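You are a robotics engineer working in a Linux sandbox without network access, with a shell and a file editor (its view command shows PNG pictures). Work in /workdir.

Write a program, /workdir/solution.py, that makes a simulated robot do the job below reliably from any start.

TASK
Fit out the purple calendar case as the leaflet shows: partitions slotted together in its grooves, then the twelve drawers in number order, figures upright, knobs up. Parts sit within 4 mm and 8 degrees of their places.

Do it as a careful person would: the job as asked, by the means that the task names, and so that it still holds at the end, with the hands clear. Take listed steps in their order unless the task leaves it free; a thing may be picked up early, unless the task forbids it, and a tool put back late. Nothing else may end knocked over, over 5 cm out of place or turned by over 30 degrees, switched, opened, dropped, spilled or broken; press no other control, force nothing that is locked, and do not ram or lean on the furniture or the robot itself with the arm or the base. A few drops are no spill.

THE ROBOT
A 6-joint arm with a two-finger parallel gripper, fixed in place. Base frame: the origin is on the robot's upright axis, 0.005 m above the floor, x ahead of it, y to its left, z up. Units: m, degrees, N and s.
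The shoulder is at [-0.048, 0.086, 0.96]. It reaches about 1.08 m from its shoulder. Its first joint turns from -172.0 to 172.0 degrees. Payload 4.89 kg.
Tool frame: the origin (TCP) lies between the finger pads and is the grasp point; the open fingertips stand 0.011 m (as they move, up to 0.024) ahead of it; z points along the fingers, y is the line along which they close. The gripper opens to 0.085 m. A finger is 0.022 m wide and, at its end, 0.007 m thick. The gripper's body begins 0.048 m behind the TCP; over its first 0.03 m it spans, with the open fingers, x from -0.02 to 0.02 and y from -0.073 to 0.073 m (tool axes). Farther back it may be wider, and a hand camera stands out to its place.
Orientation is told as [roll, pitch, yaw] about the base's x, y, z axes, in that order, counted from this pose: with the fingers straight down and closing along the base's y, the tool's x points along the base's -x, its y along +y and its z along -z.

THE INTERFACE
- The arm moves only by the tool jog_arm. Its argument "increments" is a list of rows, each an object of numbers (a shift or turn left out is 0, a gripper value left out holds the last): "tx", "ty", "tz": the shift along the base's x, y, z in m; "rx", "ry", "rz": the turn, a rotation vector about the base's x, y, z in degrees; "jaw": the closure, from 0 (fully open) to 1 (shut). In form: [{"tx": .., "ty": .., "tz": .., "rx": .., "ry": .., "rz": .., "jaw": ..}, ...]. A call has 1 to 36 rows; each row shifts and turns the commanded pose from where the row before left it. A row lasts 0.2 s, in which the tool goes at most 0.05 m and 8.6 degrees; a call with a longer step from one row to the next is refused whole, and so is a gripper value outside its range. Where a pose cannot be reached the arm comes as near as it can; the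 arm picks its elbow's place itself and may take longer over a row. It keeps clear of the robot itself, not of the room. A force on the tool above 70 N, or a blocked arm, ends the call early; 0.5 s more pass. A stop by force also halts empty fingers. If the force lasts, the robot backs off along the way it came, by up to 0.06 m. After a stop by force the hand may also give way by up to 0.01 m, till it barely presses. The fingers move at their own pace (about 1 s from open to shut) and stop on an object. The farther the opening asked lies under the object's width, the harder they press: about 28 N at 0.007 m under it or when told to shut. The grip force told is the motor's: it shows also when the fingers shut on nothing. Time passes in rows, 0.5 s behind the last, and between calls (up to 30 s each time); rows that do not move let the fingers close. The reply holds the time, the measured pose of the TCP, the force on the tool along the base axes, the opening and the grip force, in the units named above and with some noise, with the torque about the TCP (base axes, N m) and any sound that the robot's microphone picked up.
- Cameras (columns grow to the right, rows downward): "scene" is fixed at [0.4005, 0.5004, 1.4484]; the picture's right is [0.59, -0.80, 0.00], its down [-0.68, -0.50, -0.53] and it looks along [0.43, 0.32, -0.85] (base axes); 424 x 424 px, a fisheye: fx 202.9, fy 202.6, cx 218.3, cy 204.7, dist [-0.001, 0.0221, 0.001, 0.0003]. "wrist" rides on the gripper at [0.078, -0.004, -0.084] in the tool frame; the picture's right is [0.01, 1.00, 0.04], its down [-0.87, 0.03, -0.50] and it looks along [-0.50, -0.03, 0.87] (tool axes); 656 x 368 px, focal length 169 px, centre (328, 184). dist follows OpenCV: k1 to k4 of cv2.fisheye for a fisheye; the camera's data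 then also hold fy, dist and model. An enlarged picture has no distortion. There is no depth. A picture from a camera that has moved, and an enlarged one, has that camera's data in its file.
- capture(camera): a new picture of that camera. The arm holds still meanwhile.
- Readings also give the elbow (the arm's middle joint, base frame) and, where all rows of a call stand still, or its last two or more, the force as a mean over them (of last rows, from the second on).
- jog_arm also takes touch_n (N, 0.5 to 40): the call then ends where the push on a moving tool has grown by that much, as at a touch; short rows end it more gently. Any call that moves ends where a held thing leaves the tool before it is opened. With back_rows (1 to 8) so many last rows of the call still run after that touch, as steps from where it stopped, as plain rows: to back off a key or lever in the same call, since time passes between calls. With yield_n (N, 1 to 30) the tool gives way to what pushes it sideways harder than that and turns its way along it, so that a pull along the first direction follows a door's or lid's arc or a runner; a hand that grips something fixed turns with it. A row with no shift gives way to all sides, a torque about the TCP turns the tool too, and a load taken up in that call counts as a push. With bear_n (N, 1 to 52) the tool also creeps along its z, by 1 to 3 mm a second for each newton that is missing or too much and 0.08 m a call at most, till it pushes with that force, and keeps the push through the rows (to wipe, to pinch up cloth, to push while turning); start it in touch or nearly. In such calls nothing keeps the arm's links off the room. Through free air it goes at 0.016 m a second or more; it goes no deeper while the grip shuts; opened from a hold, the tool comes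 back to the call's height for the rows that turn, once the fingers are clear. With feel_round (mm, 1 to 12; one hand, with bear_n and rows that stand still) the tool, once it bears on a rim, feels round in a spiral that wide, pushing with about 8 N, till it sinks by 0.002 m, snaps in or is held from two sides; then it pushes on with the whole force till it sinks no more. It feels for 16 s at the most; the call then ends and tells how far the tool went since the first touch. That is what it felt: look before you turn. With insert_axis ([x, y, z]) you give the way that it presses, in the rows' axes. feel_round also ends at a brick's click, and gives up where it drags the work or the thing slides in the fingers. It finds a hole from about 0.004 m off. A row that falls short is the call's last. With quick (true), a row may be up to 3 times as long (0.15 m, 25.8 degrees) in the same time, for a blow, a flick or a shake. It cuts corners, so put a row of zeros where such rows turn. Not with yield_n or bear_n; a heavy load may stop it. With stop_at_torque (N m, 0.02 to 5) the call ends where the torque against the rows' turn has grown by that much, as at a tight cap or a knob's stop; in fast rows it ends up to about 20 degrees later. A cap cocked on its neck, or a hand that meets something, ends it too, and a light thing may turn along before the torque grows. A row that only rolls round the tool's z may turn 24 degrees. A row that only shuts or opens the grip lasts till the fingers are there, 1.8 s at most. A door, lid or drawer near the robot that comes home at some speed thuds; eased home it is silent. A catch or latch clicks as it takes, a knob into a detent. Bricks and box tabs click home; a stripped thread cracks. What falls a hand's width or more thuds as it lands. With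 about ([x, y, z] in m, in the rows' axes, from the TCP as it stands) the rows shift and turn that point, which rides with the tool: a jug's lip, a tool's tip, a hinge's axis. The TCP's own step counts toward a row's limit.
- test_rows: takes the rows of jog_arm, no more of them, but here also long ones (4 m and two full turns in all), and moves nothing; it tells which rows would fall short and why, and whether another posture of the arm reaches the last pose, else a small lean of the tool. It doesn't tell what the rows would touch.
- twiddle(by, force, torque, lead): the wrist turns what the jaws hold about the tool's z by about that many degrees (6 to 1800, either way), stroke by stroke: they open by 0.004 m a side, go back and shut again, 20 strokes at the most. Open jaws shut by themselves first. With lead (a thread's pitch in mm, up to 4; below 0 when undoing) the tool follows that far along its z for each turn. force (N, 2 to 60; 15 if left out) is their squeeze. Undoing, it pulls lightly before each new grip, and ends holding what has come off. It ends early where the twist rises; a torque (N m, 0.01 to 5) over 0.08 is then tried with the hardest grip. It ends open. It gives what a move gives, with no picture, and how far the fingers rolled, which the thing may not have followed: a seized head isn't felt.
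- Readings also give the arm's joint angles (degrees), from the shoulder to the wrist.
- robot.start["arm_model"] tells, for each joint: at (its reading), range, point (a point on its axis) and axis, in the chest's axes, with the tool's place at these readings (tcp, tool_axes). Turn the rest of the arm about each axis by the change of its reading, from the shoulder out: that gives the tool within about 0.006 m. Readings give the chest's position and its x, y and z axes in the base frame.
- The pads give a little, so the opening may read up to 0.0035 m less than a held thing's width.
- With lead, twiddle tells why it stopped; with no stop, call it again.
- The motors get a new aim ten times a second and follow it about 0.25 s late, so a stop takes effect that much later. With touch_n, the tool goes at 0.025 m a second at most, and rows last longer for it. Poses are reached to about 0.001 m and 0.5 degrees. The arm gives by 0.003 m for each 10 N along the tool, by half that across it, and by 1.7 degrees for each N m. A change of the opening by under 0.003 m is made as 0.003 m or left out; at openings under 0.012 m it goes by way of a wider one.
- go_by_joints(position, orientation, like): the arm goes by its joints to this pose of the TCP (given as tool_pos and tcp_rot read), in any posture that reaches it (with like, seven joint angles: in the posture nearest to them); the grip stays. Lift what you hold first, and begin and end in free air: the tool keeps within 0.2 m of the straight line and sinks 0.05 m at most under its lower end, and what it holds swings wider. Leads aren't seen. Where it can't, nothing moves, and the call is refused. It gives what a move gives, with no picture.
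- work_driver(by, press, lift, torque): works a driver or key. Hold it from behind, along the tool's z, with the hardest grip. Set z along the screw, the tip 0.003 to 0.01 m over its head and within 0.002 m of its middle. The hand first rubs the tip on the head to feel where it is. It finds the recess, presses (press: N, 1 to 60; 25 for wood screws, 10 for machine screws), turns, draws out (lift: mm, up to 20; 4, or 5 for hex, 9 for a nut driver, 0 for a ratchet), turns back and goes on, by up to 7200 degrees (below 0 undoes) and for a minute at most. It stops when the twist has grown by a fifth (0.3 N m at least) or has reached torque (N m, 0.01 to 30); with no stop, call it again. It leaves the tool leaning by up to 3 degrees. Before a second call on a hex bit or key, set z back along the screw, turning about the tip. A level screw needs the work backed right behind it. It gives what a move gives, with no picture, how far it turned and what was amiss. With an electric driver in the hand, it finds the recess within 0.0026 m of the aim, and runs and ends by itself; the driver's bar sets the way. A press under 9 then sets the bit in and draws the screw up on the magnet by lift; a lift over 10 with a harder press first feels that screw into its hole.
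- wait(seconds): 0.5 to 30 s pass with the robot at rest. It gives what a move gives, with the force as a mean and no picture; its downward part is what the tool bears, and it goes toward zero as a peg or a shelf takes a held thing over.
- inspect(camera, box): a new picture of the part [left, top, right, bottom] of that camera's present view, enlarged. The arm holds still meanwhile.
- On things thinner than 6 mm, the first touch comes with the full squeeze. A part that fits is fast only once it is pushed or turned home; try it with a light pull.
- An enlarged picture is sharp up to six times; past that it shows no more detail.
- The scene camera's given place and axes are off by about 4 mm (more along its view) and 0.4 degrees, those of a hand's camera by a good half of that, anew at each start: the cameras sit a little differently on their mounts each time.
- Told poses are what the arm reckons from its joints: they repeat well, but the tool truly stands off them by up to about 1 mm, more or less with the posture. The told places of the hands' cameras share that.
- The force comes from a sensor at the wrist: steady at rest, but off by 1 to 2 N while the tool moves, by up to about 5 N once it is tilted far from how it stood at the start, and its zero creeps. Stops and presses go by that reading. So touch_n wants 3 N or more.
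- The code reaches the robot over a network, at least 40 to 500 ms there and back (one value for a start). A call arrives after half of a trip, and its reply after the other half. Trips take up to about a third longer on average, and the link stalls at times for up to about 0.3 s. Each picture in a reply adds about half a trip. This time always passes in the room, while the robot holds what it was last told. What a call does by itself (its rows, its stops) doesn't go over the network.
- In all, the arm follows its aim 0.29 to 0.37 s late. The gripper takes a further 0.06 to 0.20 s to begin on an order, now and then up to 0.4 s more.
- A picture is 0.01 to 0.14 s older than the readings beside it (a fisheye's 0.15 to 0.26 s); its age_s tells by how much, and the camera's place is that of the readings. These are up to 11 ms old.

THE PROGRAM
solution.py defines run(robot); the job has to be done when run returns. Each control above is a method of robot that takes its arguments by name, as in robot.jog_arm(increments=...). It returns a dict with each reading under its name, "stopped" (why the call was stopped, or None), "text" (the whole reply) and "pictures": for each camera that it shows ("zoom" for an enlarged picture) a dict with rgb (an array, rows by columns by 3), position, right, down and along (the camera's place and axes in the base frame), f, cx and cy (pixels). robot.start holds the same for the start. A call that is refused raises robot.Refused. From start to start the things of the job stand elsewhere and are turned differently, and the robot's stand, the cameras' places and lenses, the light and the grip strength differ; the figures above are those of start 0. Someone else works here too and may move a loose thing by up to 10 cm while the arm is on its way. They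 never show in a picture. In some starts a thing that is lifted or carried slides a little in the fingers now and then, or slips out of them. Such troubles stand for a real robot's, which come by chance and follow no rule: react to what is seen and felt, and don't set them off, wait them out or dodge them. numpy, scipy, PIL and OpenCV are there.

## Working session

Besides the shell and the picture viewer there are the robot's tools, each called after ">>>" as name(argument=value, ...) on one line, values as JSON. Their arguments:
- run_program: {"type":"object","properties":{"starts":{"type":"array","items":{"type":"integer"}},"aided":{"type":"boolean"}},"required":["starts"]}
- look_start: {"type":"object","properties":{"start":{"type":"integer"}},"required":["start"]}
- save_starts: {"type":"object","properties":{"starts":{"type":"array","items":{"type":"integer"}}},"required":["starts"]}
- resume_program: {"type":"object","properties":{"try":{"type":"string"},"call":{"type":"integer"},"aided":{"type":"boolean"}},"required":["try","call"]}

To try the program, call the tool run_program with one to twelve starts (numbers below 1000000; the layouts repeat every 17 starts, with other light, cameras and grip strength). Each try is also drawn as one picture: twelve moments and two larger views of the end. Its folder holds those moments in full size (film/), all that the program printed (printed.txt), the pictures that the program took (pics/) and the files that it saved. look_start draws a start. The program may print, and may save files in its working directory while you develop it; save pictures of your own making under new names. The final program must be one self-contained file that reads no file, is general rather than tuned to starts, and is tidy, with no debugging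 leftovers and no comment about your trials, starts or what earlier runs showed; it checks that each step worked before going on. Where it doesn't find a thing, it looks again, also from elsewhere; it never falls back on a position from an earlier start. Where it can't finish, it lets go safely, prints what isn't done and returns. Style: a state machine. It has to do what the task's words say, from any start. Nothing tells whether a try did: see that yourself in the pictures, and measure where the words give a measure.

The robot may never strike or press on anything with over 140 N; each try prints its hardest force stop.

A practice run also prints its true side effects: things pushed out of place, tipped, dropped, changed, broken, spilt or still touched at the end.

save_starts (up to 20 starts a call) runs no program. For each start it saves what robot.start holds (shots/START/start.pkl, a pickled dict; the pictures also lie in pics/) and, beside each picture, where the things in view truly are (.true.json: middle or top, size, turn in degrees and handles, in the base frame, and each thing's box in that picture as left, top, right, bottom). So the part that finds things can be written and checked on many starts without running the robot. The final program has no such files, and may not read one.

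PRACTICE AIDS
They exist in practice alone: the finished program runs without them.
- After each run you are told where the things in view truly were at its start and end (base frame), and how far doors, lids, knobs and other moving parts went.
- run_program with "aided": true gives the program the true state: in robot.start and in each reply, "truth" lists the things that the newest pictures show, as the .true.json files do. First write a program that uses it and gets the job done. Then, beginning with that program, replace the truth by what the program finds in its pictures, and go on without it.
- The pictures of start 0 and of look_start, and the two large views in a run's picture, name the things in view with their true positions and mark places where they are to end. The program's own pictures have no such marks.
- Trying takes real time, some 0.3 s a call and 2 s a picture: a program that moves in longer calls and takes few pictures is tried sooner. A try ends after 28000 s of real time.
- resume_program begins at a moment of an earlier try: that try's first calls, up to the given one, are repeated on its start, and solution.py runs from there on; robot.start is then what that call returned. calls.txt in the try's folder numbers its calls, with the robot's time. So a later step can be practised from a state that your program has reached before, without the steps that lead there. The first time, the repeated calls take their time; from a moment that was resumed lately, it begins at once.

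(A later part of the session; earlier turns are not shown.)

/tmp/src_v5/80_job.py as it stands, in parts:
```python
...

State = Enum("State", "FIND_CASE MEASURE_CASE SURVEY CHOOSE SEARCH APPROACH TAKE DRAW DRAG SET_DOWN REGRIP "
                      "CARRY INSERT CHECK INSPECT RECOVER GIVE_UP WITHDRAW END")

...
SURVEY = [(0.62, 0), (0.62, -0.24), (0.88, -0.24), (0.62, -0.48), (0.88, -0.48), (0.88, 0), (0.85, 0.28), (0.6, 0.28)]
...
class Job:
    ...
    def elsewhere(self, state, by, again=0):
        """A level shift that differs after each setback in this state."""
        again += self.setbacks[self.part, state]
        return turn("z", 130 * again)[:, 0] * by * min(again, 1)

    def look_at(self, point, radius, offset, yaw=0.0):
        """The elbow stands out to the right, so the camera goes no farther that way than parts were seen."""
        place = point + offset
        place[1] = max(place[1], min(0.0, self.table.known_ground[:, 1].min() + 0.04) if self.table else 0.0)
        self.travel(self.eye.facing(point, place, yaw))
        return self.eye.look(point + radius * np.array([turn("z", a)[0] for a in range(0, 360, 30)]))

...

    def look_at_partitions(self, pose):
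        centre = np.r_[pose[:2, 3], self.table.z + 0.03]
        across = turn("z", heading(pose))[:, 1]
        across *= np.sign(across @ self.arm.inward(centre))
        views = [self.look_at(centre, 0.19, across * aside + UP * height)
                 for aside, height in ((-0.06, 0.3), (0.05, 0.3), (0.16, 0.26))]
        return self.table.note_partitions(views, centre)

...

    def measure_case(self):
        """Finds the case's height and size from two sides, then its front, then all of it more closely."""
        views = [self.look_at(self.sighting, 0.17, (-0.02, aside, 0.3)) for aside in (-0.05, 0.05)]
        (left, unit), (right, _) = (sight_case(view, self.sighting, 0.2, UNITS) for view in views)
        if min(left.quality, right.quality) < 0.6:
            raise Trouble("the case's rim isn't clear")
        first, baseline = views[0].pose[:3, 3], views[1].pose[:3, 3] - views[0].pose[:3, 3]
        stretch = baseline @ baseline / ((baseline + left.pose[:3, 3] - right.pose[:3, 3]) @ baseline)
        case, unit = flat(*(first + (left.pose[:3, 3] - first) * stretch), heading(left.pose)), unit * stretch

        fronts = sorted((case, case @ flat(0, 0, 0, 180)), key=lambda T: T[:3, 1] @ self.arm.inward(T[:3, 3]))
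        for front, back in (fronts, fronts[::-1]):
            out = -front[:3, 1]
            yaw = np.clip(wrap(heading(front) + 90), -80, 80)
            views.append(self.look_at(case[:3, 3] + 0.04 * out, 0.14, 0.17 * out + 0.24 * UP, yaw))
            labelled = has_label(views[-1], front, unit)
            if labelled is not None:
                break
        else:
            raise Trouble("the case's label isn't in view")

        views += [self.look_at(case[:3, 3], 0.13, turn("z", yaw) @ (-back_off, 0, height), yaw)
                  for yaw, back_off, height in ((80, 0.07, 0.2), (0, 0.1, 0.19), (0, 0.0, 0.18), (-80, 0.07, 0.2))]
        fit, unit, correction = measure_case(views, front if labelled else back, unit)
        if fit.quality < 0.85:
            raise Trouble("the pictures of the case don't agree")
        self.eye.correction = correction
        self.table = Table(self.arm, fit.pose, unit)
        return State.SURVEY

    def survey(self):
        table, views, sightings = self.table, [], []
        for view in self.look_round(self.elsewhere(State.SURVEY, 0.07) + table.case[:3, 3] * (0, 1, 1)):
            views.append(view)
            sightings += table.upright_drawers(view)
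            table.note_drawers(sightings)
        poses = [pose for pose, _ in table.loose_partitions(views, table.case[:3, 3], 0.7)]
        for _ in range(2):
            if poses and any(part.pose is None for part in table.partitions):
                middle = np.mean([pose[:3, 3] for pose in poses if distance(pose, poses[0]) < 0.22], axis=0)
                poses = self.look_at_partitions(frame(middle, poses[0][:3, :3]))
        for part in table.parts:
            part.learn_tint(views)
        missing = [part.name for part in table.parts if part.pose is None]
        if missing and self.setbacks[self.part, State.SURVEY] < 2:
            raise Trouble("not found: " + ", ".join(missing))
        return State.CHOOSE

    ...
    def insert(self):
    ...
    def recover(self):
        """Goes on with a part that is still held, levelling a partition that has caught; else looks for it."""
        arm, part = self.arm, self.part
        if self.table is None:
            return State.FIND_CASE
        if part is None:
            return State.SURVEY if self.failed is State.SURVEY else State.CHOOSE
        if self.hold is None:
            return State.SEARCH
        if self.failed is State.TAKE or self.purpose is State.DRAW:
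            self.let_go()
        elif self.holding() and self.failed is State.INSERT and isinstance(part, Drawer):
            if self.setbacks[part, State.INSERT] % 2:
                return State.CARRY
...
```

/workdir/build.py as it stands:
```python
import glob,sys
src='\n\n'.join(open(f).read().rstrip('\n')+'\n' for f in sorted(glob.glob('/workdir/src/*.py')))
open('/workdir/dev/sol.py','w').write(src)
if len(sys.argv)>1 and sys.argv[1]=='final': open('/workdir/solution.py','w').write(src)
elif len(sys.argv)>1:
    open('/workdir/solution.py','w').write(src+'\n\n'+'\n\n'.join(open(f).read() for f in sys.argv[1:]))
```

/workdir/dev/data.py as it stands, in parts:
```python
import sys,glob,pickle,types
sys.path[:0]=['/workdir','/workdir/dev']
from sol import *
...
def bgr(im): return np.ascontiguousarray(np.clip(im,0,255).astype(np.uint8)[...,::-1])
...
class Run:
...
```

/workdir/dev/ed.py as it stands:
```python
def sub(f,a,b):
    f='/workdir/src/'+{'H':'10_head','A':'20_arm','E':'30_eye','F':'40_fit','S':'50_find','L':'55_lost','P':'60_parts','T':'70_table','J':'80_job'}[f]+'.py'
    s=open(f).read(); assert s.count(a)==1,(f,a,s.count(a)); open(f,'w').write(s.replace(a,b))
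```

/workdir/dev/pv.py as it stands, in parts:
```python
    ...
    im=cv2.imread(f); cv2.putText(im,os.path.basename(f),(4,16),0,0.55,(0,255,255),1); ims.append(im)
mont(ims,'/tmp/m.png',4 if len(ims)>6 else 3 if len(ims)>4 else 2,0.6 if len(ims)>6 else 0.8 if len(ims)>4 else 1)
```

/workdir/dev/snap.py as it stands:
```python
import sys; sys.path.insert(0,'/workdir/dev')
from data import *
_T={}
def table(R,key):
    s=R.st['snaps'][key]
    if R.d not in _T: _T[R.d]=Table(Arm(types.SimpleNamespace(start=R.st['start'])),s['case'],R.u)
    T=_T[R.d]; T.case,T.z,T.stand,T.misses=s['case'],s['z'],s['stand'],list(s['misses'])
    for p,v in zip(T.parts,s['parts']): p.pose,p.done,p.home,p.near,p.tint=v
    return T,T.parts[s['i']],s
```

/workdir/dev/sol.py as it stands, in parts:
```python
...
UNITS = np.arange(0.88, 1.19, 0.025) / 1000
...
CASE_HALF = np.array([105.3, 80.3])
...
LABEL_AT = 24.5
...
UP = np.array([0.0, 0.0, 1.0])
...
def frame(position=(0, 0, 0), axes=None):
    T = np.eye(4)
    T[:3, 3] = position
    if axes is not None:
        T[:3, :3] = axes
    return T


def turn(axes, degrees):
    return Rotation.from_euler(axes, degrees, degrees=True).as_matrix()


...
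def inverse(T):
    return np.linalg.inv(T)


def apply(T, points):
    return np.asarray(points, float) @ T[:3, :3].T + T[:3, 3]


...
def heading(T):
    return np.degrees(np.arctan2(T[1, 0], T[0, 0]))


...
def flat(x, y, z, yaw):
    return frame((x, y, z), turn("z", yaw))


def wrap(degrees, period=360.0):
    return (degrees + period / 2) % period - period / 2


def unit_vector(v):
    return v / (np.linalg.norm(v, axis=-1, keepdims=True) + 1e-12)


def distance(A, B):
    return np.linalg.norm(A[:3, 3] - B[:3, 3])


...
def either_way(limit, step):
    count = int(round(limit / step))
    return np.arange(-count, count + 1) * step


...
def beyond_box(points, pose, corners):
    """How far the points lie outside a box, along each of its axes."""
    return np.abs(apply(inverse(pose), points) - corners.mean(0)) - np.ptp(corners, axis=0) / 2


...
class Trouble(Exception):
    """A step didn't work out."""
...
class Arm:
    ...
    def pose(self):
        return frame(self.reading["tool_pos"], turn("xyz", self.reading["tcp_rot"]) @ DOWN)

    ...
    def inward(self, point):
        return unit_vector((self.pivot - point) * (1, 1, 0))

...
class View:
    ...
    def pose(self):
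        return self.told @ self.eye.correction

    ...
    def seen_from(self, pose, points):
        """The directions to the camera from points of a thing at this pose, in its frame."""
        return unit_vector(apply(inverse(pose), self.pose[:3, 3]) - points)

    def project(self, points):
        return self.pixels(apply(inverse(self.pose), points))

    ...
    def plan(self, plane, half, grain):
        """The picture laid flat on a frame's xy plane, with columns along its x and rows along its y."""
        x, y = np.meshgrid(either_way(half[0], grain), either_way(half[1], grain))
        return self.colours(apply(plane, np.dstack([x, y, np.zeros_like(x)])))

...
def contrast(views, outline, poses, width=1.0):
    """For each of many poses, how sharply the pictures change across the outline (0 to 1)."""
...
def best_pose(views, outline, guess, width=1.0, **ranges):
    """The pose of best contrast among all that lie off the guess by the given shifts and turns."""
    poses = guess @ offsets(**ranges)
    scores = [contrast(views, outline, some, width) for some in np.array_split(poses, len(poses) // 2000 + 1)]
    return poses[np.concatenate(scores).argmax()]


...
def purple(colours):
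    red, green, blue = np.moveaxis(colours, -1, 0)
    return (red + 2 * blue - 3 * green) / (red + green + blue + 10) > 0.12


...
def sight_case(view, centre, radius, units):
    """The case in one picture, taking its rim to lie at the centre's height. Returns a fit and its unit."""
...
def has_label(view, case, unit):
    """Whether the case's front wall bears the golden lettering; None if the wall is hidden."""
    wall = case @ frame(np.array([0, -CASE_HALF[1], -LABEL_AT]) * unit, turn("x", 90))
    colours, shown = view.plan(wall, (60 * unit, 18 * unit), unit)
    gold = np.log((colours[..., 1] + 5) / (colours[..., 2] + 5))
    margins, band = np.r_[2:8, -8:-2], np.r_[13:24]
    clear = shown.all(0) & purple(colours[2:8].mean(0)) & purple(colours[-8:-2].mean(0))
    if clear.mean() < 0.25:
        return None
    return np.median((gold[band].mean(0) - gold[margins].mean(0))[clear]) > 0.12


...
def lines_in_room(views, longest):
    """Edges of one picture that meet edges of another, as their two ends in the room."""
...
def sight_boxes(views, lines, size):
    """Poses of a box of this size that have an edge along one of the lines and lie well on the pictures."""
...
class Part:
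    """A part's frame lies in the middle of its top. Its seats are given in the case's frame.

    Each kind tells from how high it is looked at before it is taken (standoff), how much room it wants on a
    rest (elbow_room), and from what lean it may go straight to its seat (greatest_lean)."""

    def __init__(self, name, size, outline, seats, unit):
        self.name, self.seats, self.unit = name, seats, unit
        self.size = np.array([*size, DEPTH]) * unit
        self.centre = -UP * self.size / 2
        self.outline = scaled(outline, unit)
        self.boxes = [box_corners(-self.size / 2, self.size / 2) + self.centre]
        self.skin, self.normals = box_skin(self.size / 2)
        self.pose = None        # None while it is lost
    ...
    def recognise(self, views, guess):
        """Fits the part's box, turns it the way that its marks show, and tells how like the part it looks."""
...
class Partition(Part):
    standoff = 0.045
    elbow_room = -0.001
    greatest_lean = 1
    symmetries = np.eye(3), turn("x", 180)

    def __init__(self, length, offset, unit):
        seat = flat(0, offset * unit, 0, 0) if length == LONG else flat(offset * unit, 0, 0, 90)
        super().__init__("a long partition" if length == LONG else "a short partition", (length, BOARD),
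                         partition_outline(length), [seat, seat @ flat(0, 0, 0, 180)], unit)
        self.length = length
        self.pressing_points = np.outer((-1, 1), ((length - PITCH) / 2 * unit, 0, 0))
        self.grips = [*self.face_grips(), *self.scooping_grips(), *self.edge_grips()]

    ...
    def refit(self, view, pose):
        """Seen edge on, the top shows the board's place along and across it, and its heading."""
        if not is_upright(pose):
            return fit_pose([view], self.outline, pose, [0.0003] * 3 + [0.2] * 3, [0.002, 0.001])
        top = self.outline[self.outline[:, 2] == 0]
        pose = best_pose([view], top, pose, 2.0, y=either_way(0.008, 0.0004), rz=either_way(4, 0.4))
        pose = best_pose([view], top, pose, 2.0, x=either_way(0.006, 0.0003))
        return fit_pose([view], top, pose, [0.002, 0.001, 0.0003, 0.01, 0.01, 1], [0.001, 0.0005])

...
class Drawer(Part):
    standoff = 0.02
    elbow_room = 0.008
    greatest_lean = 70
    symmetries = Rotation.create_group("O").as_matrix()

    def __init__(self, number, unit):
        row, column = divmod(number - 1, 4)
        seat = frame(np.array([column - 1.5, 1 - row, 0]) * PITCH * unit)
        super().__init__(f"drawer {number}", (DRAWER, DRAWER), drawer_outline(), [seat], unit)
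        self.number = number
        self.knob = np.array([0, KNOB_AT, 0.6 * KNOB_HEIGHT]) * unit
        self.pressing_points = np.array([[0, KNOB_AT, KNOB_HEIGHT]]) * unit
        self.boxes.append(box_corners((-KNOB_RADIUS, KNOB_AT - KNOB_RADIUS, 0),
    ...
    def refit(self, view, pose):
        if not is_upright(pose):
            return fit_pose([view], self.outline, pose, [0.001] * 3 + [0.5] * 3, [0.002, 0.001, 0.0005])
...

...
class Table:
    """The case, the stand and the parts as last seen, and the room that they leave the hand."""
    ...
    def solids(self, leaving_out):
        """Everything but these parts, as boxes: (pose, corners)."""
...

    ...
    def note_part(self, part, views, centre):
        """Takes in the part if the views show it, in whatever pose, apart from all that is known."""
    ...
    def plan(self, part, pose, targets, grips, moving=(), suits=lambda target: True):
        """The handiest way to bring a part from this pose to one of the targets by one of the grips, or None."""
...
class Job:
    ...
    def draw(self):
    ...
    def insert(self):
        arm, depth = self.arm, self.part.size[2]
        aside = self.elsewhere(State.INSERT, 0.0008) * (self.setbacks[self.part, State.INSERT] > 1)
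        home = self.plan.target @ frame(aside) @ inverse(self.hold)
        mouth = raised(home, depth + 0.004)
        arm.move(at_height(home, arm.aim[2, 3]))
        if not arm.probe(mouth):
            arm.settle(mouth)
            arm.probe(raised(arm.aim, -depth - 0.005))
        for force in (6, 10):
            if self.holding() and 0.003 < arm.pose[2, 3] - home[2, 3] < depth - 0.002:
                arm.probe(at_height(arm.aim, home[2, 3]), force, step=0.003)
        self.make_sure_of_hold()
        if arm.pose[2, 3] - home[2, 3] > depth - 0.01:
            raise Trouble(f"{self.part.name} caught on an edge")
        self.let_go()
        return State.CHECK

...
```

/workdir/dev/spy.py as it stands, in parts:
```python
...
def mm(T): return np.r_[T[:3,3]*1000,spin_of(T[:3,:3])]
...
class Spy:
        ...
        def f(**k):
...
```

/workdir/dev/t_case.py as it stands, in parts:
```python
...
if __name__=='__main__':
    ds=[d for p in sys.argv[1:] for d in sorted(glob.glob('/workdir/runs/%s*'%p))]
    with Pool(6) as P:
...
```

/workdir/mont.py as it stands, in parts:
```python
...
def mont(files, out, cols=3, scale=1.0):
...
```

```bash
cd /workdir && python3 - <<'E'
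import sys,re; sys.path.insert(0,'dev')
from ed import *
s=open('src/80_job.py').read()
a=s.index('    def measure_case(self):'); b=s.index('    def survey(self):')
s=s[:a]+'''    def measure_case(self):
        """Finds the case's height and size from two sides, then all of it and the camera's seat more closely."""
        views = [self.look_at(self.sighting, 0.17, (-0.02, aside, 0.3)) for aside in (-0.05, 0.05)]
        (left, unit), (right, other) = (sight_case(view, self.sighting, 0.2, UNITS) for view in views)
        if min(left.quality, right.quality) < 0.7 or abs(other / unit - 1) > 0.02:
            raise Trouble("the case's rim isn't clear")
        first, baseline = views[0].pose[:3, 3], views[1].pose[:3, 3] - views[0].pose[:3, 3]
        stretch = baseline @ baseline / ((baseline + left.pose[:3, 3] - right.pose[:3, 3]) @ baseline)
        case, unit = flat(*(first + (left.pose[:3, 3] - first) * stretch), heading(left.pose)), unit * stretch
        case = min(case, case @ flat(0, 0, 0, 180), key=lambda T: T[:3, 1] @ self.arm.inward(T[:3, 3]))

        views.append(self.look_at_wall(case))
        views += [self.look_at(case[:3, 3], 0.13, turn("z", yaw) @ (-back_off, 0, height), yaw)
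                  for yaw, back_off, height in ((80, 0.07, 0.2), (0, 0.1, 0.19), (0, 0.0, 0.18), (-80, 0.07, 0.2))]
        fit, unit, correction = measure_case(views, case, unit)
        if fit.quality < 0.85:
            raise Trouble("the pictures of the case don't agree")
        self.eye.correction = correction
        self.table = Table(self.arm, fit.pose, unit)
        return State.FIND_FRONT

    def find_front(self):
        """The front bears the label; where it is hidden, it is the wall across from the blank one."""
        table, verdicts = self.table, []
        sides = table.case, table.case @ flat(0, 0, 0, 180)
        for side in sides:
            verdicts.append(label_verdict(self.look_at_wall(side), side, table.unit))
        if verdicts[0] == verdicts[1]:
            raise Trouble("the case's label isn't in view")
        table.case = sides[np.argmax(verdicts)]
        return State.SURVEY

'''+s[b:]
s=s.replace('''"FIND_CASE MEASURE_CASE SURVEY CHOOSE SEARCH APPROACH TAKE DRAW DRAG SET_DOWN REGRIP "
                      "CARRY''','''"FIND_CASE MEASURE_CASE FIND_FRONT SURVEY CHOOSE SEARCH APPROACH TAKE DRAW DRAG SET_DOWN "
                      "REGRIP CARRY''')
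s=s.replace('''    def look_at_partitions(self, pose):''','''    def look_at_wall(self, case):
        """A picture of the wall that is the front of a case at this pose."""
        out, yaw = -case[:3, 1], np.clip(wrap(heading(case) + 90), -80, 80)
        offset = 0.17 * out + 0.24 * UP + self.elsewhere(State.FIND_FRONT, 0.05)
        return self.look_at(case[:3, 3] + 0.04 * out, 0.14, offset, yaw)

    def look_at_partitions(self, pose):''')
s=s.replace('''        if self.table is None:
            return State.FIND_CASE
''','''        if self.table is None or self.failed in (State.FIND_CASE, State.MEASURE_CASE, State.FIND_FRONT):
            return State.FIND_CASE
''').replace("if self.table is None or self.failed in (State.FIND_CASE","if self.failed in (State.FIND_CASE")
open('src/80_job.py','w').write(s)
E
cat > /tmp/l1.py <<'E'
import sys; sys.path.insert(0,'/workdir/dev')
from data import *
ims=[]
for d in [d for p in ('017','018','019','020','022') for d in sorted(glob.glob('/workdir/runs/%s*'%p))]:
    R=Run(os.path.basename(d)); unit=R.u
    key=[k for k in R.st['snaps'] if k[1]=='measure_case'][-1]; ks,s0=[(k,v) for k,v in R.st['snaps'].items() if k[1]=='survey'][0]; true=s0['case']
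    cs=[c for c in R.calls if key[0]<c<=ks[0]][2:-4]
    sides=sorted((true,true@flat(0,0,0,180)),key=lambda T:T[:3,1]@unit_vector(np.array([0.06,0,0])-T[:3,3]*(1,1,0)))
    for c,case in zip(cs,sides):
        view=R.view(c)
        wall = case @ frame(np.array([0, -CASE_HALF[1], -LABEL_AT]) * unit, turn("x", 90))
        colours, shown = view.plan(wall, (60 * unit, 18 * unit), unit)
        gold = np.log((colours[..., 1] + 5) / (colours[..., 2] + 5))
        margins, band = np.r_[2:8, -8:-2], np.r_[13:24]
        clear = shown.all(0) & purple(colours[2:8].mean(0)) & purple(colours[-8:-2].mean(0))
        g=(gold[band].mean(0) - gold[margins].mean(0))[clear]
        im=cv2.resize(bgr(colours[::-1]*1.5),None,fx=2,fy=2); im=np.vstack([np.zeros((16,im.shape[1],3),np.uint8),im])
        cv2.putText(im,'%s c%.2f g%.2f a%.2f'%(d.split('start')[1],clear.mean(),np.median(g) if len(g) else 9,view.seen_from(wall,np.zeros(3))[2]),(2,12),0,0.42,(0,255,255),1); ims.append(im)
mont(ims,'/tmp/m.png',6,1)
E
python3 /tmp/l1.py
```

```text
(no output)
```

View /tmp/m.png

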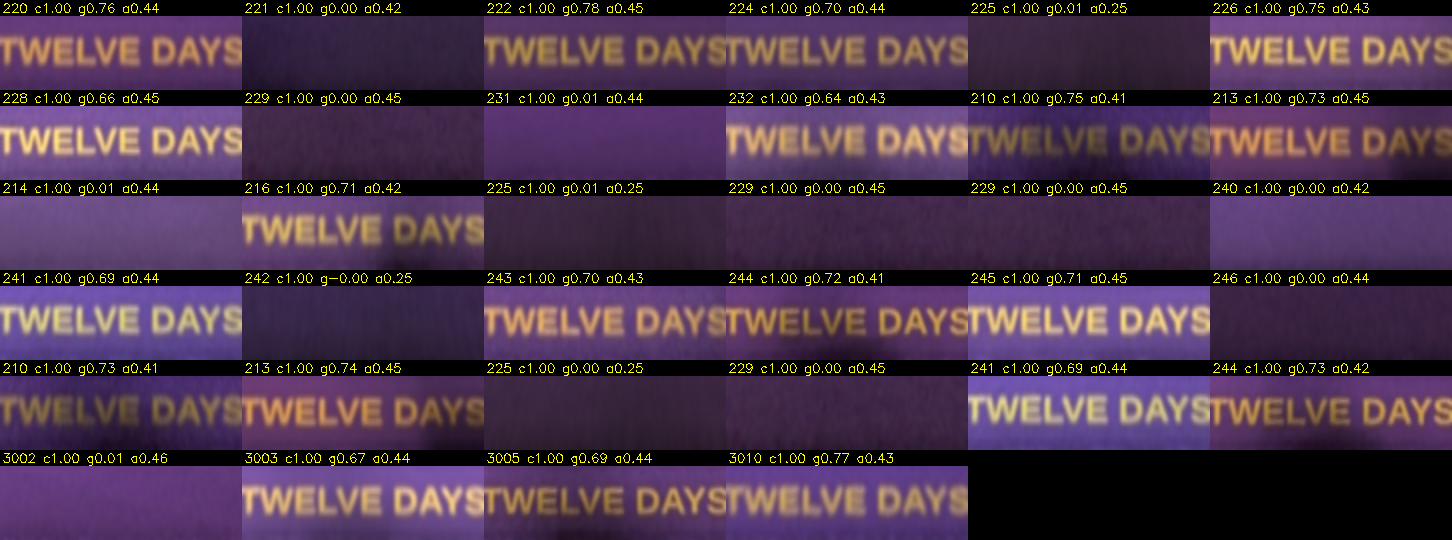

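```bash
cd /workdir && python3 - <<'E'
import sys,re; sys.path.insert(0,'dev')
from ed import *
s=open('src/80_job.py').read()
a=s.index('    def find_front(self):'); b=s.index('    def survey(self):')
s=s[:a]+'''    def find_front(self):
        """Of the case's two long walls, the front bears the label and the back is blank."""
        table = self.table
        for side, other in permutations((table.case, table.case @ flat(0, 0, 0, 180))):
            labelled = has_label(self.look_at_wall(side), side, table.unit)
            if labelled is not None:
                table.case = side if labelled else other
                return State.SURVEY
        raise Trouble("the case's label isn't in view")

'''+s[b:]
open('src/80_job.py','w').write(s)
sub('S','''    if clear.mean() < 0.25:
        return None
    return np.median((gold[band].mean(0) - gold[margins].mean(0))[clear]) > 0.12
''','''    if clear.mean() < 0.25 or view.seen_from(wall, 0)[2] < 0.15:
        return None
    lettering = np.percentile((gold[band].mean(0) - gold[margins].mean(0))[clear], 70)
    if lettering > 0.35:
        return True
    return False if abs(lettering) < 0.08 and clear.mean() > 0.5 else None
''')
sub('S','''None if the wall is hidden."""''','''None if that can't be told."""''')
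E
python3 build.py; sed -i 's/np.median(g) if len(g) else 9,/np.percentile(g,70),/; s/^mont.*//; s/^        im=cv2.resize(bgr.*/        print(has_label(view,case,unit),round(float(np.percentile(g,70)),2),end="; "); continue/' /tmp/l1.py; python3 /tmp/l1.py; echo; python3 dev/story.py 022_ | cut -c1-250 | grep -v "^ ck"; grep -n "doesn't sit" -B28 -A12 runs/022_start3003/printed.txt | cut -c1-200
```

```text
True 0.83; False 0.01; True 0.85; True 0.78; False 0.01; True 0.83; True 0.76; False 0.01; False 0.01; True 0.71; True 0.87; True 0.81; False 0.02; True 0.78; False 0.01; False 0.01; False 0.01; False 0.01; True 0.79; False 0.01; True 0.76; True 0.87; True 0.8; False 0.01; True 0.88; True 0.82; False 0.01; False 0.01; True 0.78; True 0.87; False 0.02; True 0.75; True 0.82; True 0.85; 
== 002 !MEAS10 ck79

== 003 ck69
 ins16 ck102
 !CHEC102 S135(.42 .54 .8>13) firm/8/0 set3 sl0.2 ck175
 firm/20/0 ck220
 firm/25/0 ck295
 !APPR439 S452(.93>0) ck480

== 005 ins42 !INSE54 sl-3.7 ck82
 ins4 ck144

== 010 !MEAS10 !MEAS20 !MEAS30 !MEAS40 !MEAS50 ck112
 !TAKE281 S296(.99>0) ck326

11-insert 52 61 [ 0.03  0.01 -0.99  0.    0.    0.21]
12-    case True [-0.08  0.05  0.07]
13-   [call 66 stopped in row 7: the force on the tool changed by as much a [1.0, -0.1, 1.0] [0.04, 0.14, 0.0] 0.0 ]
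14-    press -1.0 [1.0, -0.1, 1.0]
15-   [call 69 stopped in row 7: the force on the tool changed by as much a [0.8, -0.1, 1.3] [0.02, 0.13, 0.02] 0.0 ]
16-    press -1.0 [0.8, -0.1, 1.3]
17-check 61 69 
18-choose 69 69 ('a long partition', False)
19-    refit 1.0 [ 3.3  -3.03  0.02  0.   -0.    0.1 ]
20-approach 69 72 CARRY firm c4 yaw-67/-85 tilt0/0 lean0->0
21-take 72 79 0.0027
22-    case True [-0.13 -0.18  0.07]
23-    refit_held 0.92 [-0.    0.11 -0.   -0.    0.   -0.1 ]
24-carry 79 83 
25-   [call 86 stopped in row 5: the force on the tool changed by as much a [1.0, 0.6, -0.1] [-0.06, 0.14, 0.0] 0.0027 ]
26-   [call 87 stopped in row 13: the force on the tool changed by as much  [0.5, 0.4, 1.6] [-0.16, 0.09, -0.01] 0.0027 ]
27-   [call 88 stopped in row 5: the force on the tool changed by as much a [0.7, 0.6, 1.4] [-0.11, 0.07, 0.03] 0.0027 ]
28-insert 83 90 [-0.51  0.46 16.15  0.    0.   -0.2 ]
29-    case True [ 0.77  0.11 -0.12]
30-   [call 95 stopped in row 5: the force on the tool changed by as much a [0.5, 0.1, 0.9] [0.01, 0.08, 0.01] 0.0 ]
31-    press 4.8 [0.5, 0.1, 0.9]
32-   [call 97 stopped in row 7: the force on the tool changed by as much a [1.1, 1.0, 1.3] [-0.03, 0.17, 0.01] 0.0 ]
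33-    press 40.7 [1.1, 1.0, 1.3]
34-   [call 100 stopped in row 7: the force on the tool changed by as much a [0.7, 0.3, 2.1] [0.05, 0.11, 0.01] 0.0 ]
35-    press 4.7 [0.7, 0.3, 2.1]
36-   [call 102 stopped in row 8: the force on the tool changed by as much a [0.7, 1.2, 2.8] [0.03, 0.11, 0.01] 0.0 ]
37-    press 40.6 [0.7, 1.2, 2.8]
38-check 90 102 
39:CHECK: a long partition doesn't sit home
40-!! recover 102 a long partition 0.0 [762.8 219.8 859.6]
41-recover 102 102 
42-    case True [-0.02 -0.04  0.02]
43-    note_part [(0.42, [682.0, 285.0, 762.0])]
44-    note_part [(0.54, [861.0, 572.0, 786.0])]
45-    note_part [(0.8, [756.0, 294.0, 794.0])]
46-search 102 135 ('!!', (array([755.89, 293.58, 794.35]), 13), [([0.755, 0.293, 0.794], -85.0, 13, [0.75, 0.839])])
47-choose 135 135 ('a long partition', False)
48-    refit 0.63 [-0.12  0.13 -0.02  0.    0.02 -0.01]
49-approach 135 138 SET_DOWN firm c4 yaw-85/-40 tilt8/5 lean13->0
50-take 138 144 0.0027
51-    case True [ 0.54 -0.08  0.  ]
```

```bash
cd /workdir && grep -n "def find_front" -A10 src/80_job.py | head -14; head -30 runs/022_start3005/printed.txt | cut -c1-190; cat > /tmp/p1.py <<'E'
import sys; sys.path.insert(0,'/workdir/dev')
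from snap import *
ims=[]
for d in [d for p in ('017','019','020','022') for d in sorted(glob.glob('/workdir/runs/%s*'%p))]:
    R=Run(os.path.basename(d)); S=R.st['snaps']; keys=list(S)
    tr=[t for t in R.st['start']['truth'] if 'partition' in t['name'] and 'stand' not in t['name']]; tc=[t for t in R.st['start']['truth'] if 'case' in t['name']][0]
    s0=[v for k,v in S.items() if k[1]=='survey'][0]; off=(s0['case'][:3,3]-tc['centre'])*(1,1,0)
    seen=set(); out=[]
    for k,k2 in zip(keys,keys[1:]):
        if k[1]=='approach' and k2[1]=='take' and S[k]['i']<5 and S[k]['i'] not in seen and np.allclose(S[k]['drawn'],np.eye(4)):
            seen.add(S[k]['i']); i=S[k]['i']; a=S[k]['parts'][i][0]; b=S[k2]['parts'][i][0]
            t=min(tr,key=lambda t:np.linalg.norm(t['centre']-b[:3,3]))
            e=[-apply(inverse(P),t['centre'])[0]*1000 for P in (a,b)]
            out.append('%s %4.1f %4.1f'%('LLsss'[i],*e))
    print(d[-13:],' | '.join(out),off[:2]*1000)
E
python3 /tmp/p1.py
```

```text
230:    def find_front(self):
231-        """Of the case's two long walls, the front bears the label and the back is blank."""
232-        table = self.table
233-        for side, other in permutations((table.case, table.case @ flat(0, 0, 0, 180))):
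234-            labelled = has_label(self.look_at_wall(side), side, table.unit)
235-            if labelled is not None:
236-                table.case = side if labelled else other
237-                return State.SURVEY
238-        raise Trouble("the case's label isn't in view")
239-
240-    def survey(self):
find_case 0 2 
measure_case 2 16 (array([722.19, 313.62, 795.8 ,   0.  ,   0.  , -81.27]), np.float64(213.67884127072645), array([ 0.64,  2.57,  1.78, -0.17,  0.29,  0.07]))
survey 16 38 
choose 38 38 ('a long partition', False)
    refit 1.0 [ 3.9  -0.1   0.02  0.   -0.    0.02]
approach 38 41 CARRY firm c4 yaw-89/-81 tilt0/0 lean0->0
take 41 46 0.0027
    case True [0.2  0.34 0.01]
    refit_held 0.88 [-0.    0.03 -0.    0.    0.    0.1 ]
carry 46 50 
   [call 54 stopped in row 4: the force on the tool changed by as much a [-0.1, -0.2, -0.9] [0.03, -0.02, -0.01] 0.0027 ]
insert 50 54 [ 0.53 -0.26 42.19  0.1  -0.2   0.36]
INSERT: a long partition caught on an edge
!! recover 54 a long partition 0.0027 [695.4 324.7 844.1]
recover 54 54 
    case True [-0.28  0.1  -0.01]
    refit_held 0.88 [ 0.    0.21 -0.   -0.    0.   -0.1 ]
set_down 54 60 [-0.05  0.15 -0.26 -0.1  -0.3   0.07]
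    slide -3.7
regrip 60 65 
    case True [ 0.02 -0.2   0.01]
    refit_held 1.0 [-0.    0.02 -0.    0.    0.    0.12]
carry 65 69 
insert 69 74 [-0.07  0.19 -0.92  0.    0.   -0.11]
    case True [-0.13  0.15 -0.06]
   [call 79 stopped in row 7: the force on the tool changed by as much a [0.4, -0.1, 1.0] [0.04, 0.05, -0.03] 0.0 ]
    press -0.6 [0.4, -0.1, 1.0]
   [call 82 stopped in row 7: the force on the tool changed by as much a [0.2, -0.2, 0.3] [0.02, 0.01, -0.02] 0.0 ]
    press -0.6 [0.2, -0.2, 0.3]
check 74 82 
/017_start220 L  0.2  0.4 | L  0.5  0.4 | s -0.2 -0.3 [0.41 0.19]
/017_start221 L -0.0  4.2 | L -0.1 -0.1 | s -0.3 -0.3 [-0.34  0.3 ]
/017_start222 L -0.3 -0.3 | L -0.9 -0.7 | s -1.1 -0.6 | s -0.5  0.0 | s -1.0 -0.6 [-0.22 -0.77]
/017_start224 L  0.1  0.7 | L -0.4  0.0 | s  0.2  0.6 | s  0.3  0.5 | s  0.1  0.8 [-0.16 -0.6 ]
/017_start225 L  0.4  0.4 | L  0.2  0.5 | s -0.2 -0.0 | s -0.4 -0.2 | s -0.5 -0.4 [ 0.21 -0.15]
/017_start226 L -0.1  0.1 | L  0.7  0.7 | s  0.2  0.5 | s  0.8  1.0 | s  0.4  0.4 [-0.44  0.44]
/017_start228 L -0.3  0.0 | L -0.3  0.1 | s -0.9 -1.2 | s -0.7 -1.1 | s -0.6 -0.5 [ 0.07 -0.28]
/017_start229 L  0.0  0.5 | L  0.7  1.2 | s -0.3  0.1 | s  0.5  0.9 | s  0.3  0.5 [ 0.38 -0.05]
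/017_start231 L -0.4 -0.4 | L  0.6  0.8 | s -0.2  0.0 | s -0.6 -0.5 | s -0.0  0.4 [-0.   -0.36]
/017_start232 L  0.3  0.0 | L -0.4 -0.7 | s  0.4  0.1 [0.31 0.67]
/019_start229 L  0.2  0.6 | L  0.9  1.2 | s -0.1  0.1 | s  0.7  0.7 | s  0.5  0.6 [ 0.37 -0.06]
/019_start240 L  0.7  0.0 | L  0.3 -0.4 | s  0.8 -0.3 | s  1.2  0.4 | s  1.2  0.6 [0.52 0.51]
/019_start241 L  0.6  0.8 | L  0.1  0.4 | s  0.8 -1.0 | s  0.8  0.8 | s  0.7  0.9 [ 0.9  -1.08]
/019_start242 L  0.4  0.4 | L  0.3  0.3 | s -0.4 -0.4 | s -0.5 -0.2 | s  0.3  0.4 [-0.37 -0.19]
/019_start243 L -0.8 -0.6 | L  0.2  0.3 | s -0.9 -0.3 | s -0.2  0.2 | s -0.5 -0.0 [ 0.05 -0.74]
/019_start244 L  0.1  0.5 | L -0.2  0.1 | s -0.1  0.3 | s -0.6 -0.5 | s -0.2  0.0 [-0.1  -0.53]
/019_start245 L  0.1  0.4 | L  0.1  0.2 | s -0.4 -0.6 | s -0.3 -0.5 | s -0.1 -0.0 [0.24 0.09]
/019_start246 L  1.2  1.3 | L  1.0  0.8 | s  1.5  1.5 | s  0.9  0.8 | s  1.5  1.3 [1.07 0.57]
/020_start210 L  0.7  0.9 | L  0.1  0.7 | s  0.6  1.0 | s -0.0  0.2 | s  0.3  0.3 [-0.38  0.27]
/020_start213 L  0.4  0.4 | L  1.2  1.3 | s  0.8  0.5 | s  0.5  0.3 | s  0.8  0.5 [0.39 0.02]
/020_start225 L  0.3  0.5 | L  0.2  0.4 | s -0.1  0.2 | s -0.4 -0.1 | s -0.5 -0.3 [ 0.22 -0.18]
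/020_start229 L  0.2  0.7 | L  0.9  0.9 | s -0.2  0.1 | s  0.6  0.9 | s  0.5  0.6 [ 0.37 -0.07]
/020_start241 L  0.6  0.8 | L  0.1  0.2 | s  0.7 -1.1 | s  0.8 -1.0 | s  0.7 -0.3 [ 0.88 -1.05]
/020_start244 L  0.2  0.3 | L -0.2  0.1 | s -0.1  0.0 | s -0.6 -0.4 | s -0.2  0.9 [-0.11 -0.53]
022_start3002 L -0.2 -0.5 | L  0.6  0.4 | s  0.1  0.2 | s -0.3 -0.5 | s  0.2 -0.1 [-0.38 -0.12]
022_start3003 L  0.5  0.1 | L -0.0  3.3 | s  0.6  0.3 [0.22 0.72]
022_start3005 L -0.1  3.8 | L -0.1 -0.1 | s -0.1 -0.3 | s -0.1 -0.3 | s -0.0 -0.1 [ 0.19 -0.38]
022_start3010 L  0.2  0.7 | L -0.4  0.0 | s -0.4 -0.6 | s  0.0  0.6 | s -0.5 -0.0 [-0.68 -0.28]
```

```bash
cd /workdir && cat > /tmp/p2.py <<'E'
import sys; sys.path.insert(0,'/workdir/dev')
from snap import *
ims=[]
for name,i in [('017*221',0),('022*3003',1),('022*3005',0)]:
    R=Run(name); S=R.st['snaps']; keys=list(S)
    k,k2=[(k,k2) for k,k2 in zip(keys,keys[1:]) if k[1]=='approach' and k2[1]=='take' and S[k]['i']==i][0]
    T,p,s=table(R,k); v=R.view(max(c for c in R.calls if c<=k2[0])); top=p.outline[p.outline[:,2]==0]
    b=S[k2]['parts'][i][0]; a=b@frame((apply(inverse(b),p.pose[:3,3])[0],0,0))
    ims.append(draw(v,(top,b)))
    crops=[]
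    for e in (-1,1):
        c=v.project(apply(a,(e*p.size[0]/2,0,0))); M=np.array([[8,0,164-8*c[0]],[0,8,184-8*c[1]]]); im=cv2.warpAffine(bgr(v.image),M,(328,368),flags=cv2.INTER_CUBIC)
        for P,col in ((a,(0,255,0)),(b,(0,0,255))):
            q=v.project(apply(P,(e*p.size[0]/2,0,0))); cv2.circle(im,tuple(np.int32(M@np.r_[q,1]).tolist()),2,col,-1)
        crops.append(im)
    ims.append(np.hstack(crops))
mont(ims,'/tmp/m.png',2,1)
E
python3 /tmp/p2.py
```

```text
(no output)
```

View /tmp/m.png

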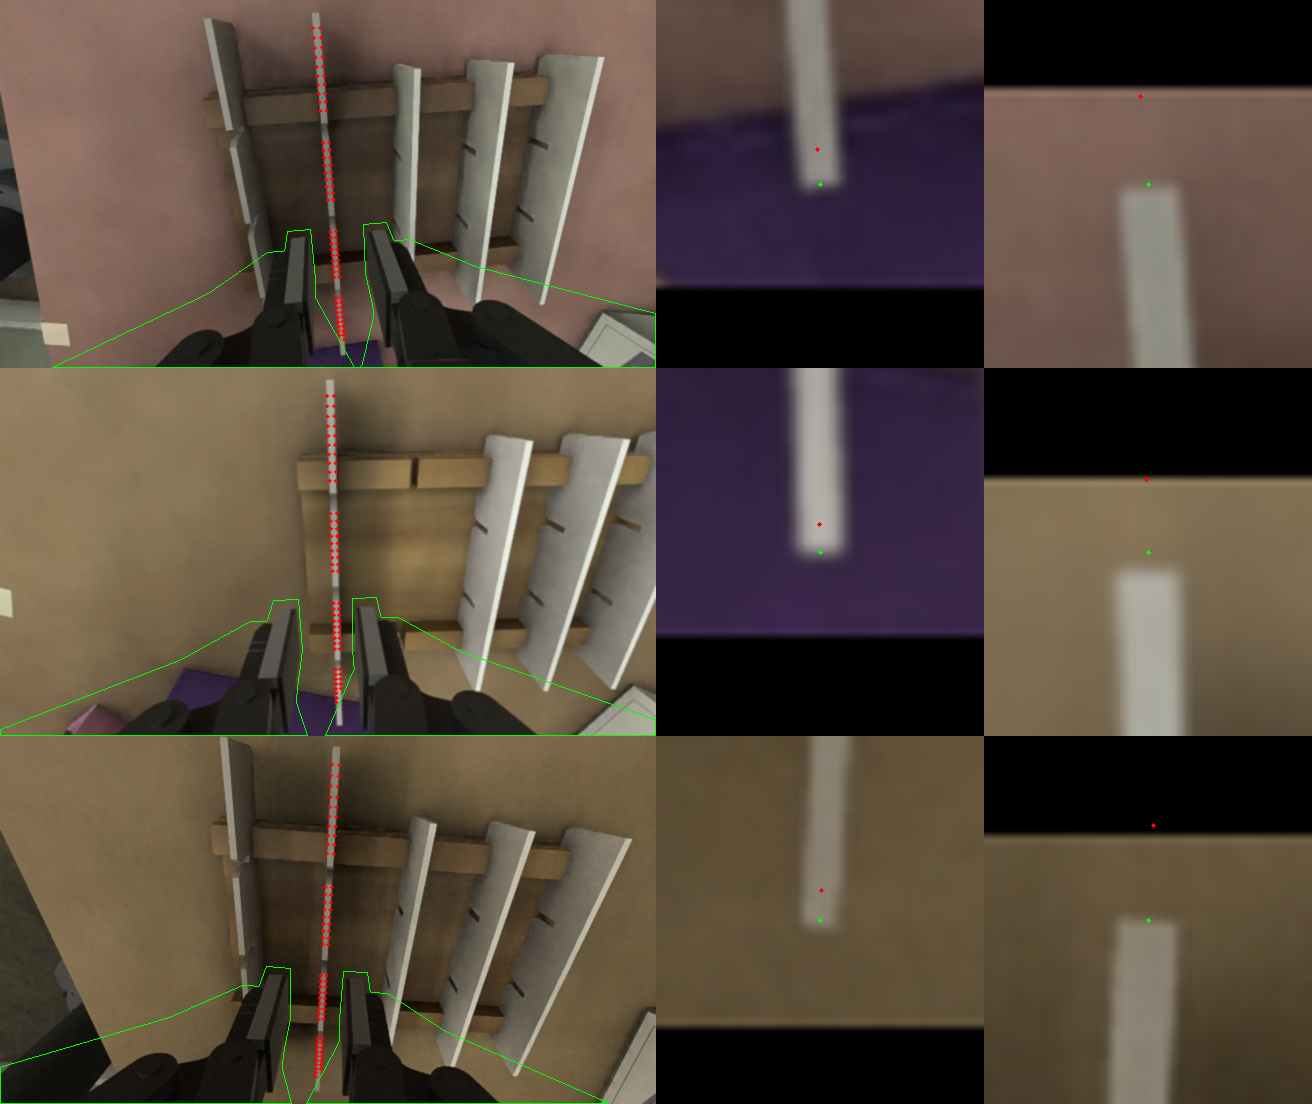

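```bash
cd /workdir && python3 - <<'E'
import sys; sys.path.insert(0,'dev')
from ed import *
sub('P','''        pose = best_pose([view], top, pose, 2.0, x=either_way(0.006, 0.0003))
''','''        ends = top[top[:, 3] == 0]
        slid = best_pose([view], ends, pose, 2.0, x=either_way(0.006, 0.0003))
        if contrast([view], ends, slid, 2.0) > 0.4:
            pose = slid
''')
sub('P','''    Each kind tells from how high it is looked at before it is taken (standoff), how much room it wants on a
    rest (elbow_room), and from what lean it may go straight to its seat (greatest_lean)."""''','''    Each kind tells from how high it is looked at before it is taken (standoff), how much room it wants on a
    rest (elbow_room), from what lean it may go straight to its seat (greatest_lean), and how far short of
    that seat the hand may stop without the part having caught (shortfall)."""''')
sub('P','''    greatest_lean = 1
''','''    greatest_lean = 1
    shortfall = 0.009
''')
sub('P','''    greatest_lean = 70
''','''    greatest_lean = 70
    shortfall = 0.03
''')
sub('J','''home[2, 3] > depth - 0.01:''','''home[2, 3] > self.part.shortfall:''')
s=open('/tmp/p1.py').read()
s=s.replace("            t=min(tr","            T,p,_=table(R,k); f=p.refit(R.view(max(c for c in R.calls if c<=k2[0])),a); a,b=b,f.pose\n            t=min(tr").replace("print(d[-13:],' | '.join(out),off[:2]*1000)","print(d[-13:],' | '.join(out))")
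open('/tmp/p1b.py','w').write(s)
E
python3 build.py; python3 /tmp/p1b.py; grep -h "^insert" runs/0{17,18,19,20,22}*/printed.txt | tr -d '[]' | awk '{printf "%d\n",$6+0.5}' | sort -n | uniq -c | tr '\n' ';'
cat > /tmp/s1.py <<'E'
import sys; sys.path.insert(0,'/workdir/dev')
from snap import *
R=Run('022*3003'); SS=R.st['searches']; true=SS[2]['found']
T,p,s=table(R,(102,'search')); p.pose=None
for S in SS[:3:2]:
    views=[R.view(c) for c in R.calls if c<=S['call']][-5:]
    lines = lines_in_room(views, p.size[0])
    lines = lines[(lines[..., 2].min(1) > T.z - 0.003) & (lines[..., 2].max(1) < T.z + 0.14)& (np.linalg.norm(lines.mean(1) - S['centre'], axis=1) < 0.2)]
    for pose, box in T.solids([p]): lines = lines[beyond_box(lines, pose, box).max((1, 2)) > 0.003]
    print(len(lines),'on board',(beyond_box(lines,true,p.boxes[0]).max((1,2))<0.002).sum())
    G=sight_boxes(views,lines,p.size); c=apply(true,p.centre)
    for g in sorted(G,key=lambda g:np.linalg.norm(apply(g,p.centre)-c))[:4]: print('  ',mm(inverse(true)@g),p.recognise(views,g).quality)
    print('true',p.recognise(views,true).quality)
E
python3 /tmp/s1.py
```

```text
/017_start220 L  0.4  0.4 | L  0.4  0.4 | s -0.3 -0.3
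/017_start221 L  4.2 -0.3 | L -0.1 -0.1 | s -0.3 -0.3
/017_start222 L -0.3 -0.3 | L -0.7 -0.7 | s -0.6 -0.6 | s  0.0  0.0 | s -0.6 -0.6
/017_start224 L  0.7  0.7 | L  0.0  0.0 | s  0.6  0.6 | s  0.5  0.5 | s  0.8  0.8
/017_start225 L  0.4  0.4 | L  0.5  0.5 | s -0.0 -0.0 | s -0.2 -0.2 | s -0.4 -0.4
/017_start226 L  0.1  0.1 | L  0.7  0.7 | s  0.5  0.5 | s  1.0  1.0 | s  0.4  0.4
/017_start228 L  0.0  0.0 | L  0.1  0.1 | s -1.2 -1.2 | s -1.1 -1.1 | s -0.5 -0.5
/017_start229 L  0.5  0.5 | L  1.2  1.2 | s  0.1  0.1 | s  0.9  0.9 | s  0.5  0.5
/017_start231 L -0.4 -0.4 | L  0.8  0.8 | s  0.0  0.0 | s -0.5 -0.5 | s  0.4  0.4
/017_start232 L  0.0  0.0 | L -0.7 -0.7 | s  0.1  0.1
/019_start229 L  0.6  0.6 | L  1.2  1.2 | s  0.1  0.1 | s  0.7  0.7 | s  0.6  0.6
/019_start240 L  0.0  0.0 | L -0.4 -0.4 | s -0.3 -0.3 | s  0.4  0.4 | s  0.6  0.6
/019_start241 L  0.8  0.8 | L  0.4  0.4 | s -1.0 -1.0 | s  0.8  0.8 | s  0.9  0.9
/019_start242 L  0.4  0.4 | L  0.3  0.3 | s -0.4 -0.4 | s -0.2 -0.2 | s  0.4  0.4
/019_start243 L -0.6 -0.6 | L  0.3  0.3 | s -0.3 -0.3 | s  0.2  0.2 | s -0.0 -0.0
/019_start244 L  0.5  0.5 | L  0.1  0.1 | s  0.3  0.3 | s -0.5 -0.5 | s  0.0  0.0
/019_start245 L  0.4  0.4 | L  0.2  0.2 | s -0.6 -0.6 | s -0.5 -0.5 | s -0.0 -0.0
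/019_start246 L  1.3  1.3 | L  0.8  0.8 | s  1.5  1.5 | s  0.8  0.8 | s  1.3  1.3
/020_start210 L  0.9  0.9 | L  0.7  0.7 | s  1.0  1.0 | s  0.2  0.2 | s  0.3  0.3
/020_start213 L  0.4  0.4 | L  1.3  1.3 | s  0.5  0.5 | s  0.3  0.3 | s  0.5  0.5
/020_start225 L  0.5  0.5 | L  0.4  0.4 | s  0.2  0.2 | s -0.1 -0.1 | s -0.3 -0.3
/020_start229 L  0.7  0.7 | L  0.9  0.9 | s  0.1  0.1 | s  0.9  0.9 | s  0.6  0.6
/020_start241 L  0.8  0.8 | L  0.2  0.2 | s -1.1 -1.1 | s -1.0  0.8 | s -0.3 -0.3
/020_start244 L  0.3  0.3 | L  0.1  0.1 | s  0.0  0.0 | s -0.4 -0.4 | s  0.9  0.9
022_start3002 L -0.5 -0.5 | L  0.4  0.4 | s  0.2  0.2 | s -0.5 -0.5 | s -0.1 -0.1
022_start3003 L  0.1  0.1 | L  3.3 -0.9 | s  0.3  0.3
022_start3005 L  3.8 -0.1 | L -0.1 -0.1 | s -0.3 -0.3 | s -0.3 -0.3 | s -0.1 -0.1
022_start3010 L  0.7  0.6 | L  0.0  0.0 | s -0.6 -0.6 | s  0.6  0.6 | s -0.0 -0.0
    386 0;     26 1;      8 2;      1 3;      2 4;      1 6;      2 16;      1 36;      3 37;      1 38;      3 41;      4 42;      3 43;      1 44;      1 47;639 on board 1
   [ 10.39  -0.92 -53.16 178.61   2.72  21.47] 0.3980210101360416
   [  9.09  -1.18 -53.83 178.26   4.07  23.61] 0.0
   [ 11.73  -3.29 -66.68 178.29   3.16  23.99] 0.0
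   [ -1.8   41.57   6.65 -16.01  98.79 141.23] 0.0
true 0.7735347092324965
543 on board 3
   [  -0.33    0.57  -42.85 -179.46    2.43    3.28] 0.7956288958042785
   [  1.7    1.77 -42.17 179.78   1.41   7.37] 0.7956606916832805
   [  0.42   1.69 -41.32 179.84   1.74   2.35] 0.7964813872405756
   [  -0.19    1.95  -40.97 -179.77    0.82    1.12] 0.795016548758473
true 0.7946731069091427
```

```bash
cd /workdir; cat > dev/t_search.py <<'E'
import sys,time; sys.path.insert(0,'/workdir/dev')
from snap import *
from multiprocessing import Pool
_se=sol.straight_edges
def one(d):
    cv2.setNumThreads(1); R=Run(os.path.basename(d)); out=[]
    for S in R.st['searches']:
        if S['i']>1: continue
        key=[k for k in R.st['snaps'] if k[1]=='search' and k[0]<S['call']][-1]
        views=[R.view(c) for c in [c for c in R.calls if c<=S['call']][-5:]]; res=[]
        for cap in (0.14,):
            T,p,s=table(R,key); T.case=S['case']; p.pose=None; sol.straight_edges=lambda v,l:_se(v,min(l,cap)); t=time.time()
            T.note_part(p,views,S['centre'])
            res.append('%s %.0fs'%('none' if p.pose is None else 'NEW %s'%(p.near*1000) if S['found'] is None else 'd%.1f'%(1000*distance(p.pose,S['found'])),time.time()-t))
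        out.append('%d%s:%s'%(S['call'],'' if S['found'] is not None else '(none)',' '.join(res)))
    return d[-13:]+' '+' | '.join(out)
if __name__=='__main__':
    ds=[d for p in sys.argv[1:] for d in sorted(glob.glob('/workdir/runs/%s*'%p))]
    with Pool(2) as P:
        for o in P.imap(one,ds): print(o,flush=True)
E
OMP_NUM_THREADS=1 timeout 560 python3 dev/t_search.py 022_start3003 020 018
```

```text
022_start3003 115(none):NEW [755.79 293.36 794.37] 8s | 125(none):none 9s | 135:d0.0 8s
/020_start210 67:d0.0 10s | 131:d0.0 10s | 154:d0.0 10s | 181:d0.0 10s
/020_start213 65:d0.0 9s | 133:d0.0 9s | 164:d0.0 8s | 191:d0.0 8s
/020_start225 64:d0.0 10s | 116:d0.0 9s
/020_start229 63:d0.0 9s | 94:d0.0 9s | 159:d0.0 10s | 190:d0.0 10s
/020_start241 63(none):NEW [627.71 402.7  769.97] 8s | 73:d0.0 9s | 143:d0.0 9s | 173:d0.0 8s | 201(none):NEW [646.12 225.9  778.34] 8s | 211(none):none 9s | 221:d0.0 8s
/020_start244 65:d0.0 9s | 133:d0.0 11s
/018_start210 67:d0.0 9s | 90:d0.0 10s | 119(none):NEW [613.45 239.97 797.38] 9s | 129(none):none 10s | 139:d0.0 9s | 204:d0.1 10s | 230:d0.0 9s | 261:d0.0 11s
/018_start213 64:d0.0 9s | 127:d0.0 9s
/018_start214 65:d0.0 9s | 93:d0.0 9s | 160:d0.0 9s | 188:d0.0 9s
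/018_start216 67:d0.0 9s | 95:d0.0 8s | 165:d0.0 10s | 193:d0.0 9s
/018_start225 65(none):NEW [604.33 341.47 785.79] 9s | 75(none):NEW [604.43 341.45 785.57] 10s | 85(none):NEW [604.34 341.65 785.51] 10s | 95:d0.0 10s | 151:d0.0 9s | 182:d0.0 8s
/018_start229 67(none):NEW [660.21 422.12 772.6 ] 10s | 77(none):NEW [660.25 421.82 772.48] 10s | 87:d0.0 10s | 144:d0.0 10s | 173:d0.0 10s
```

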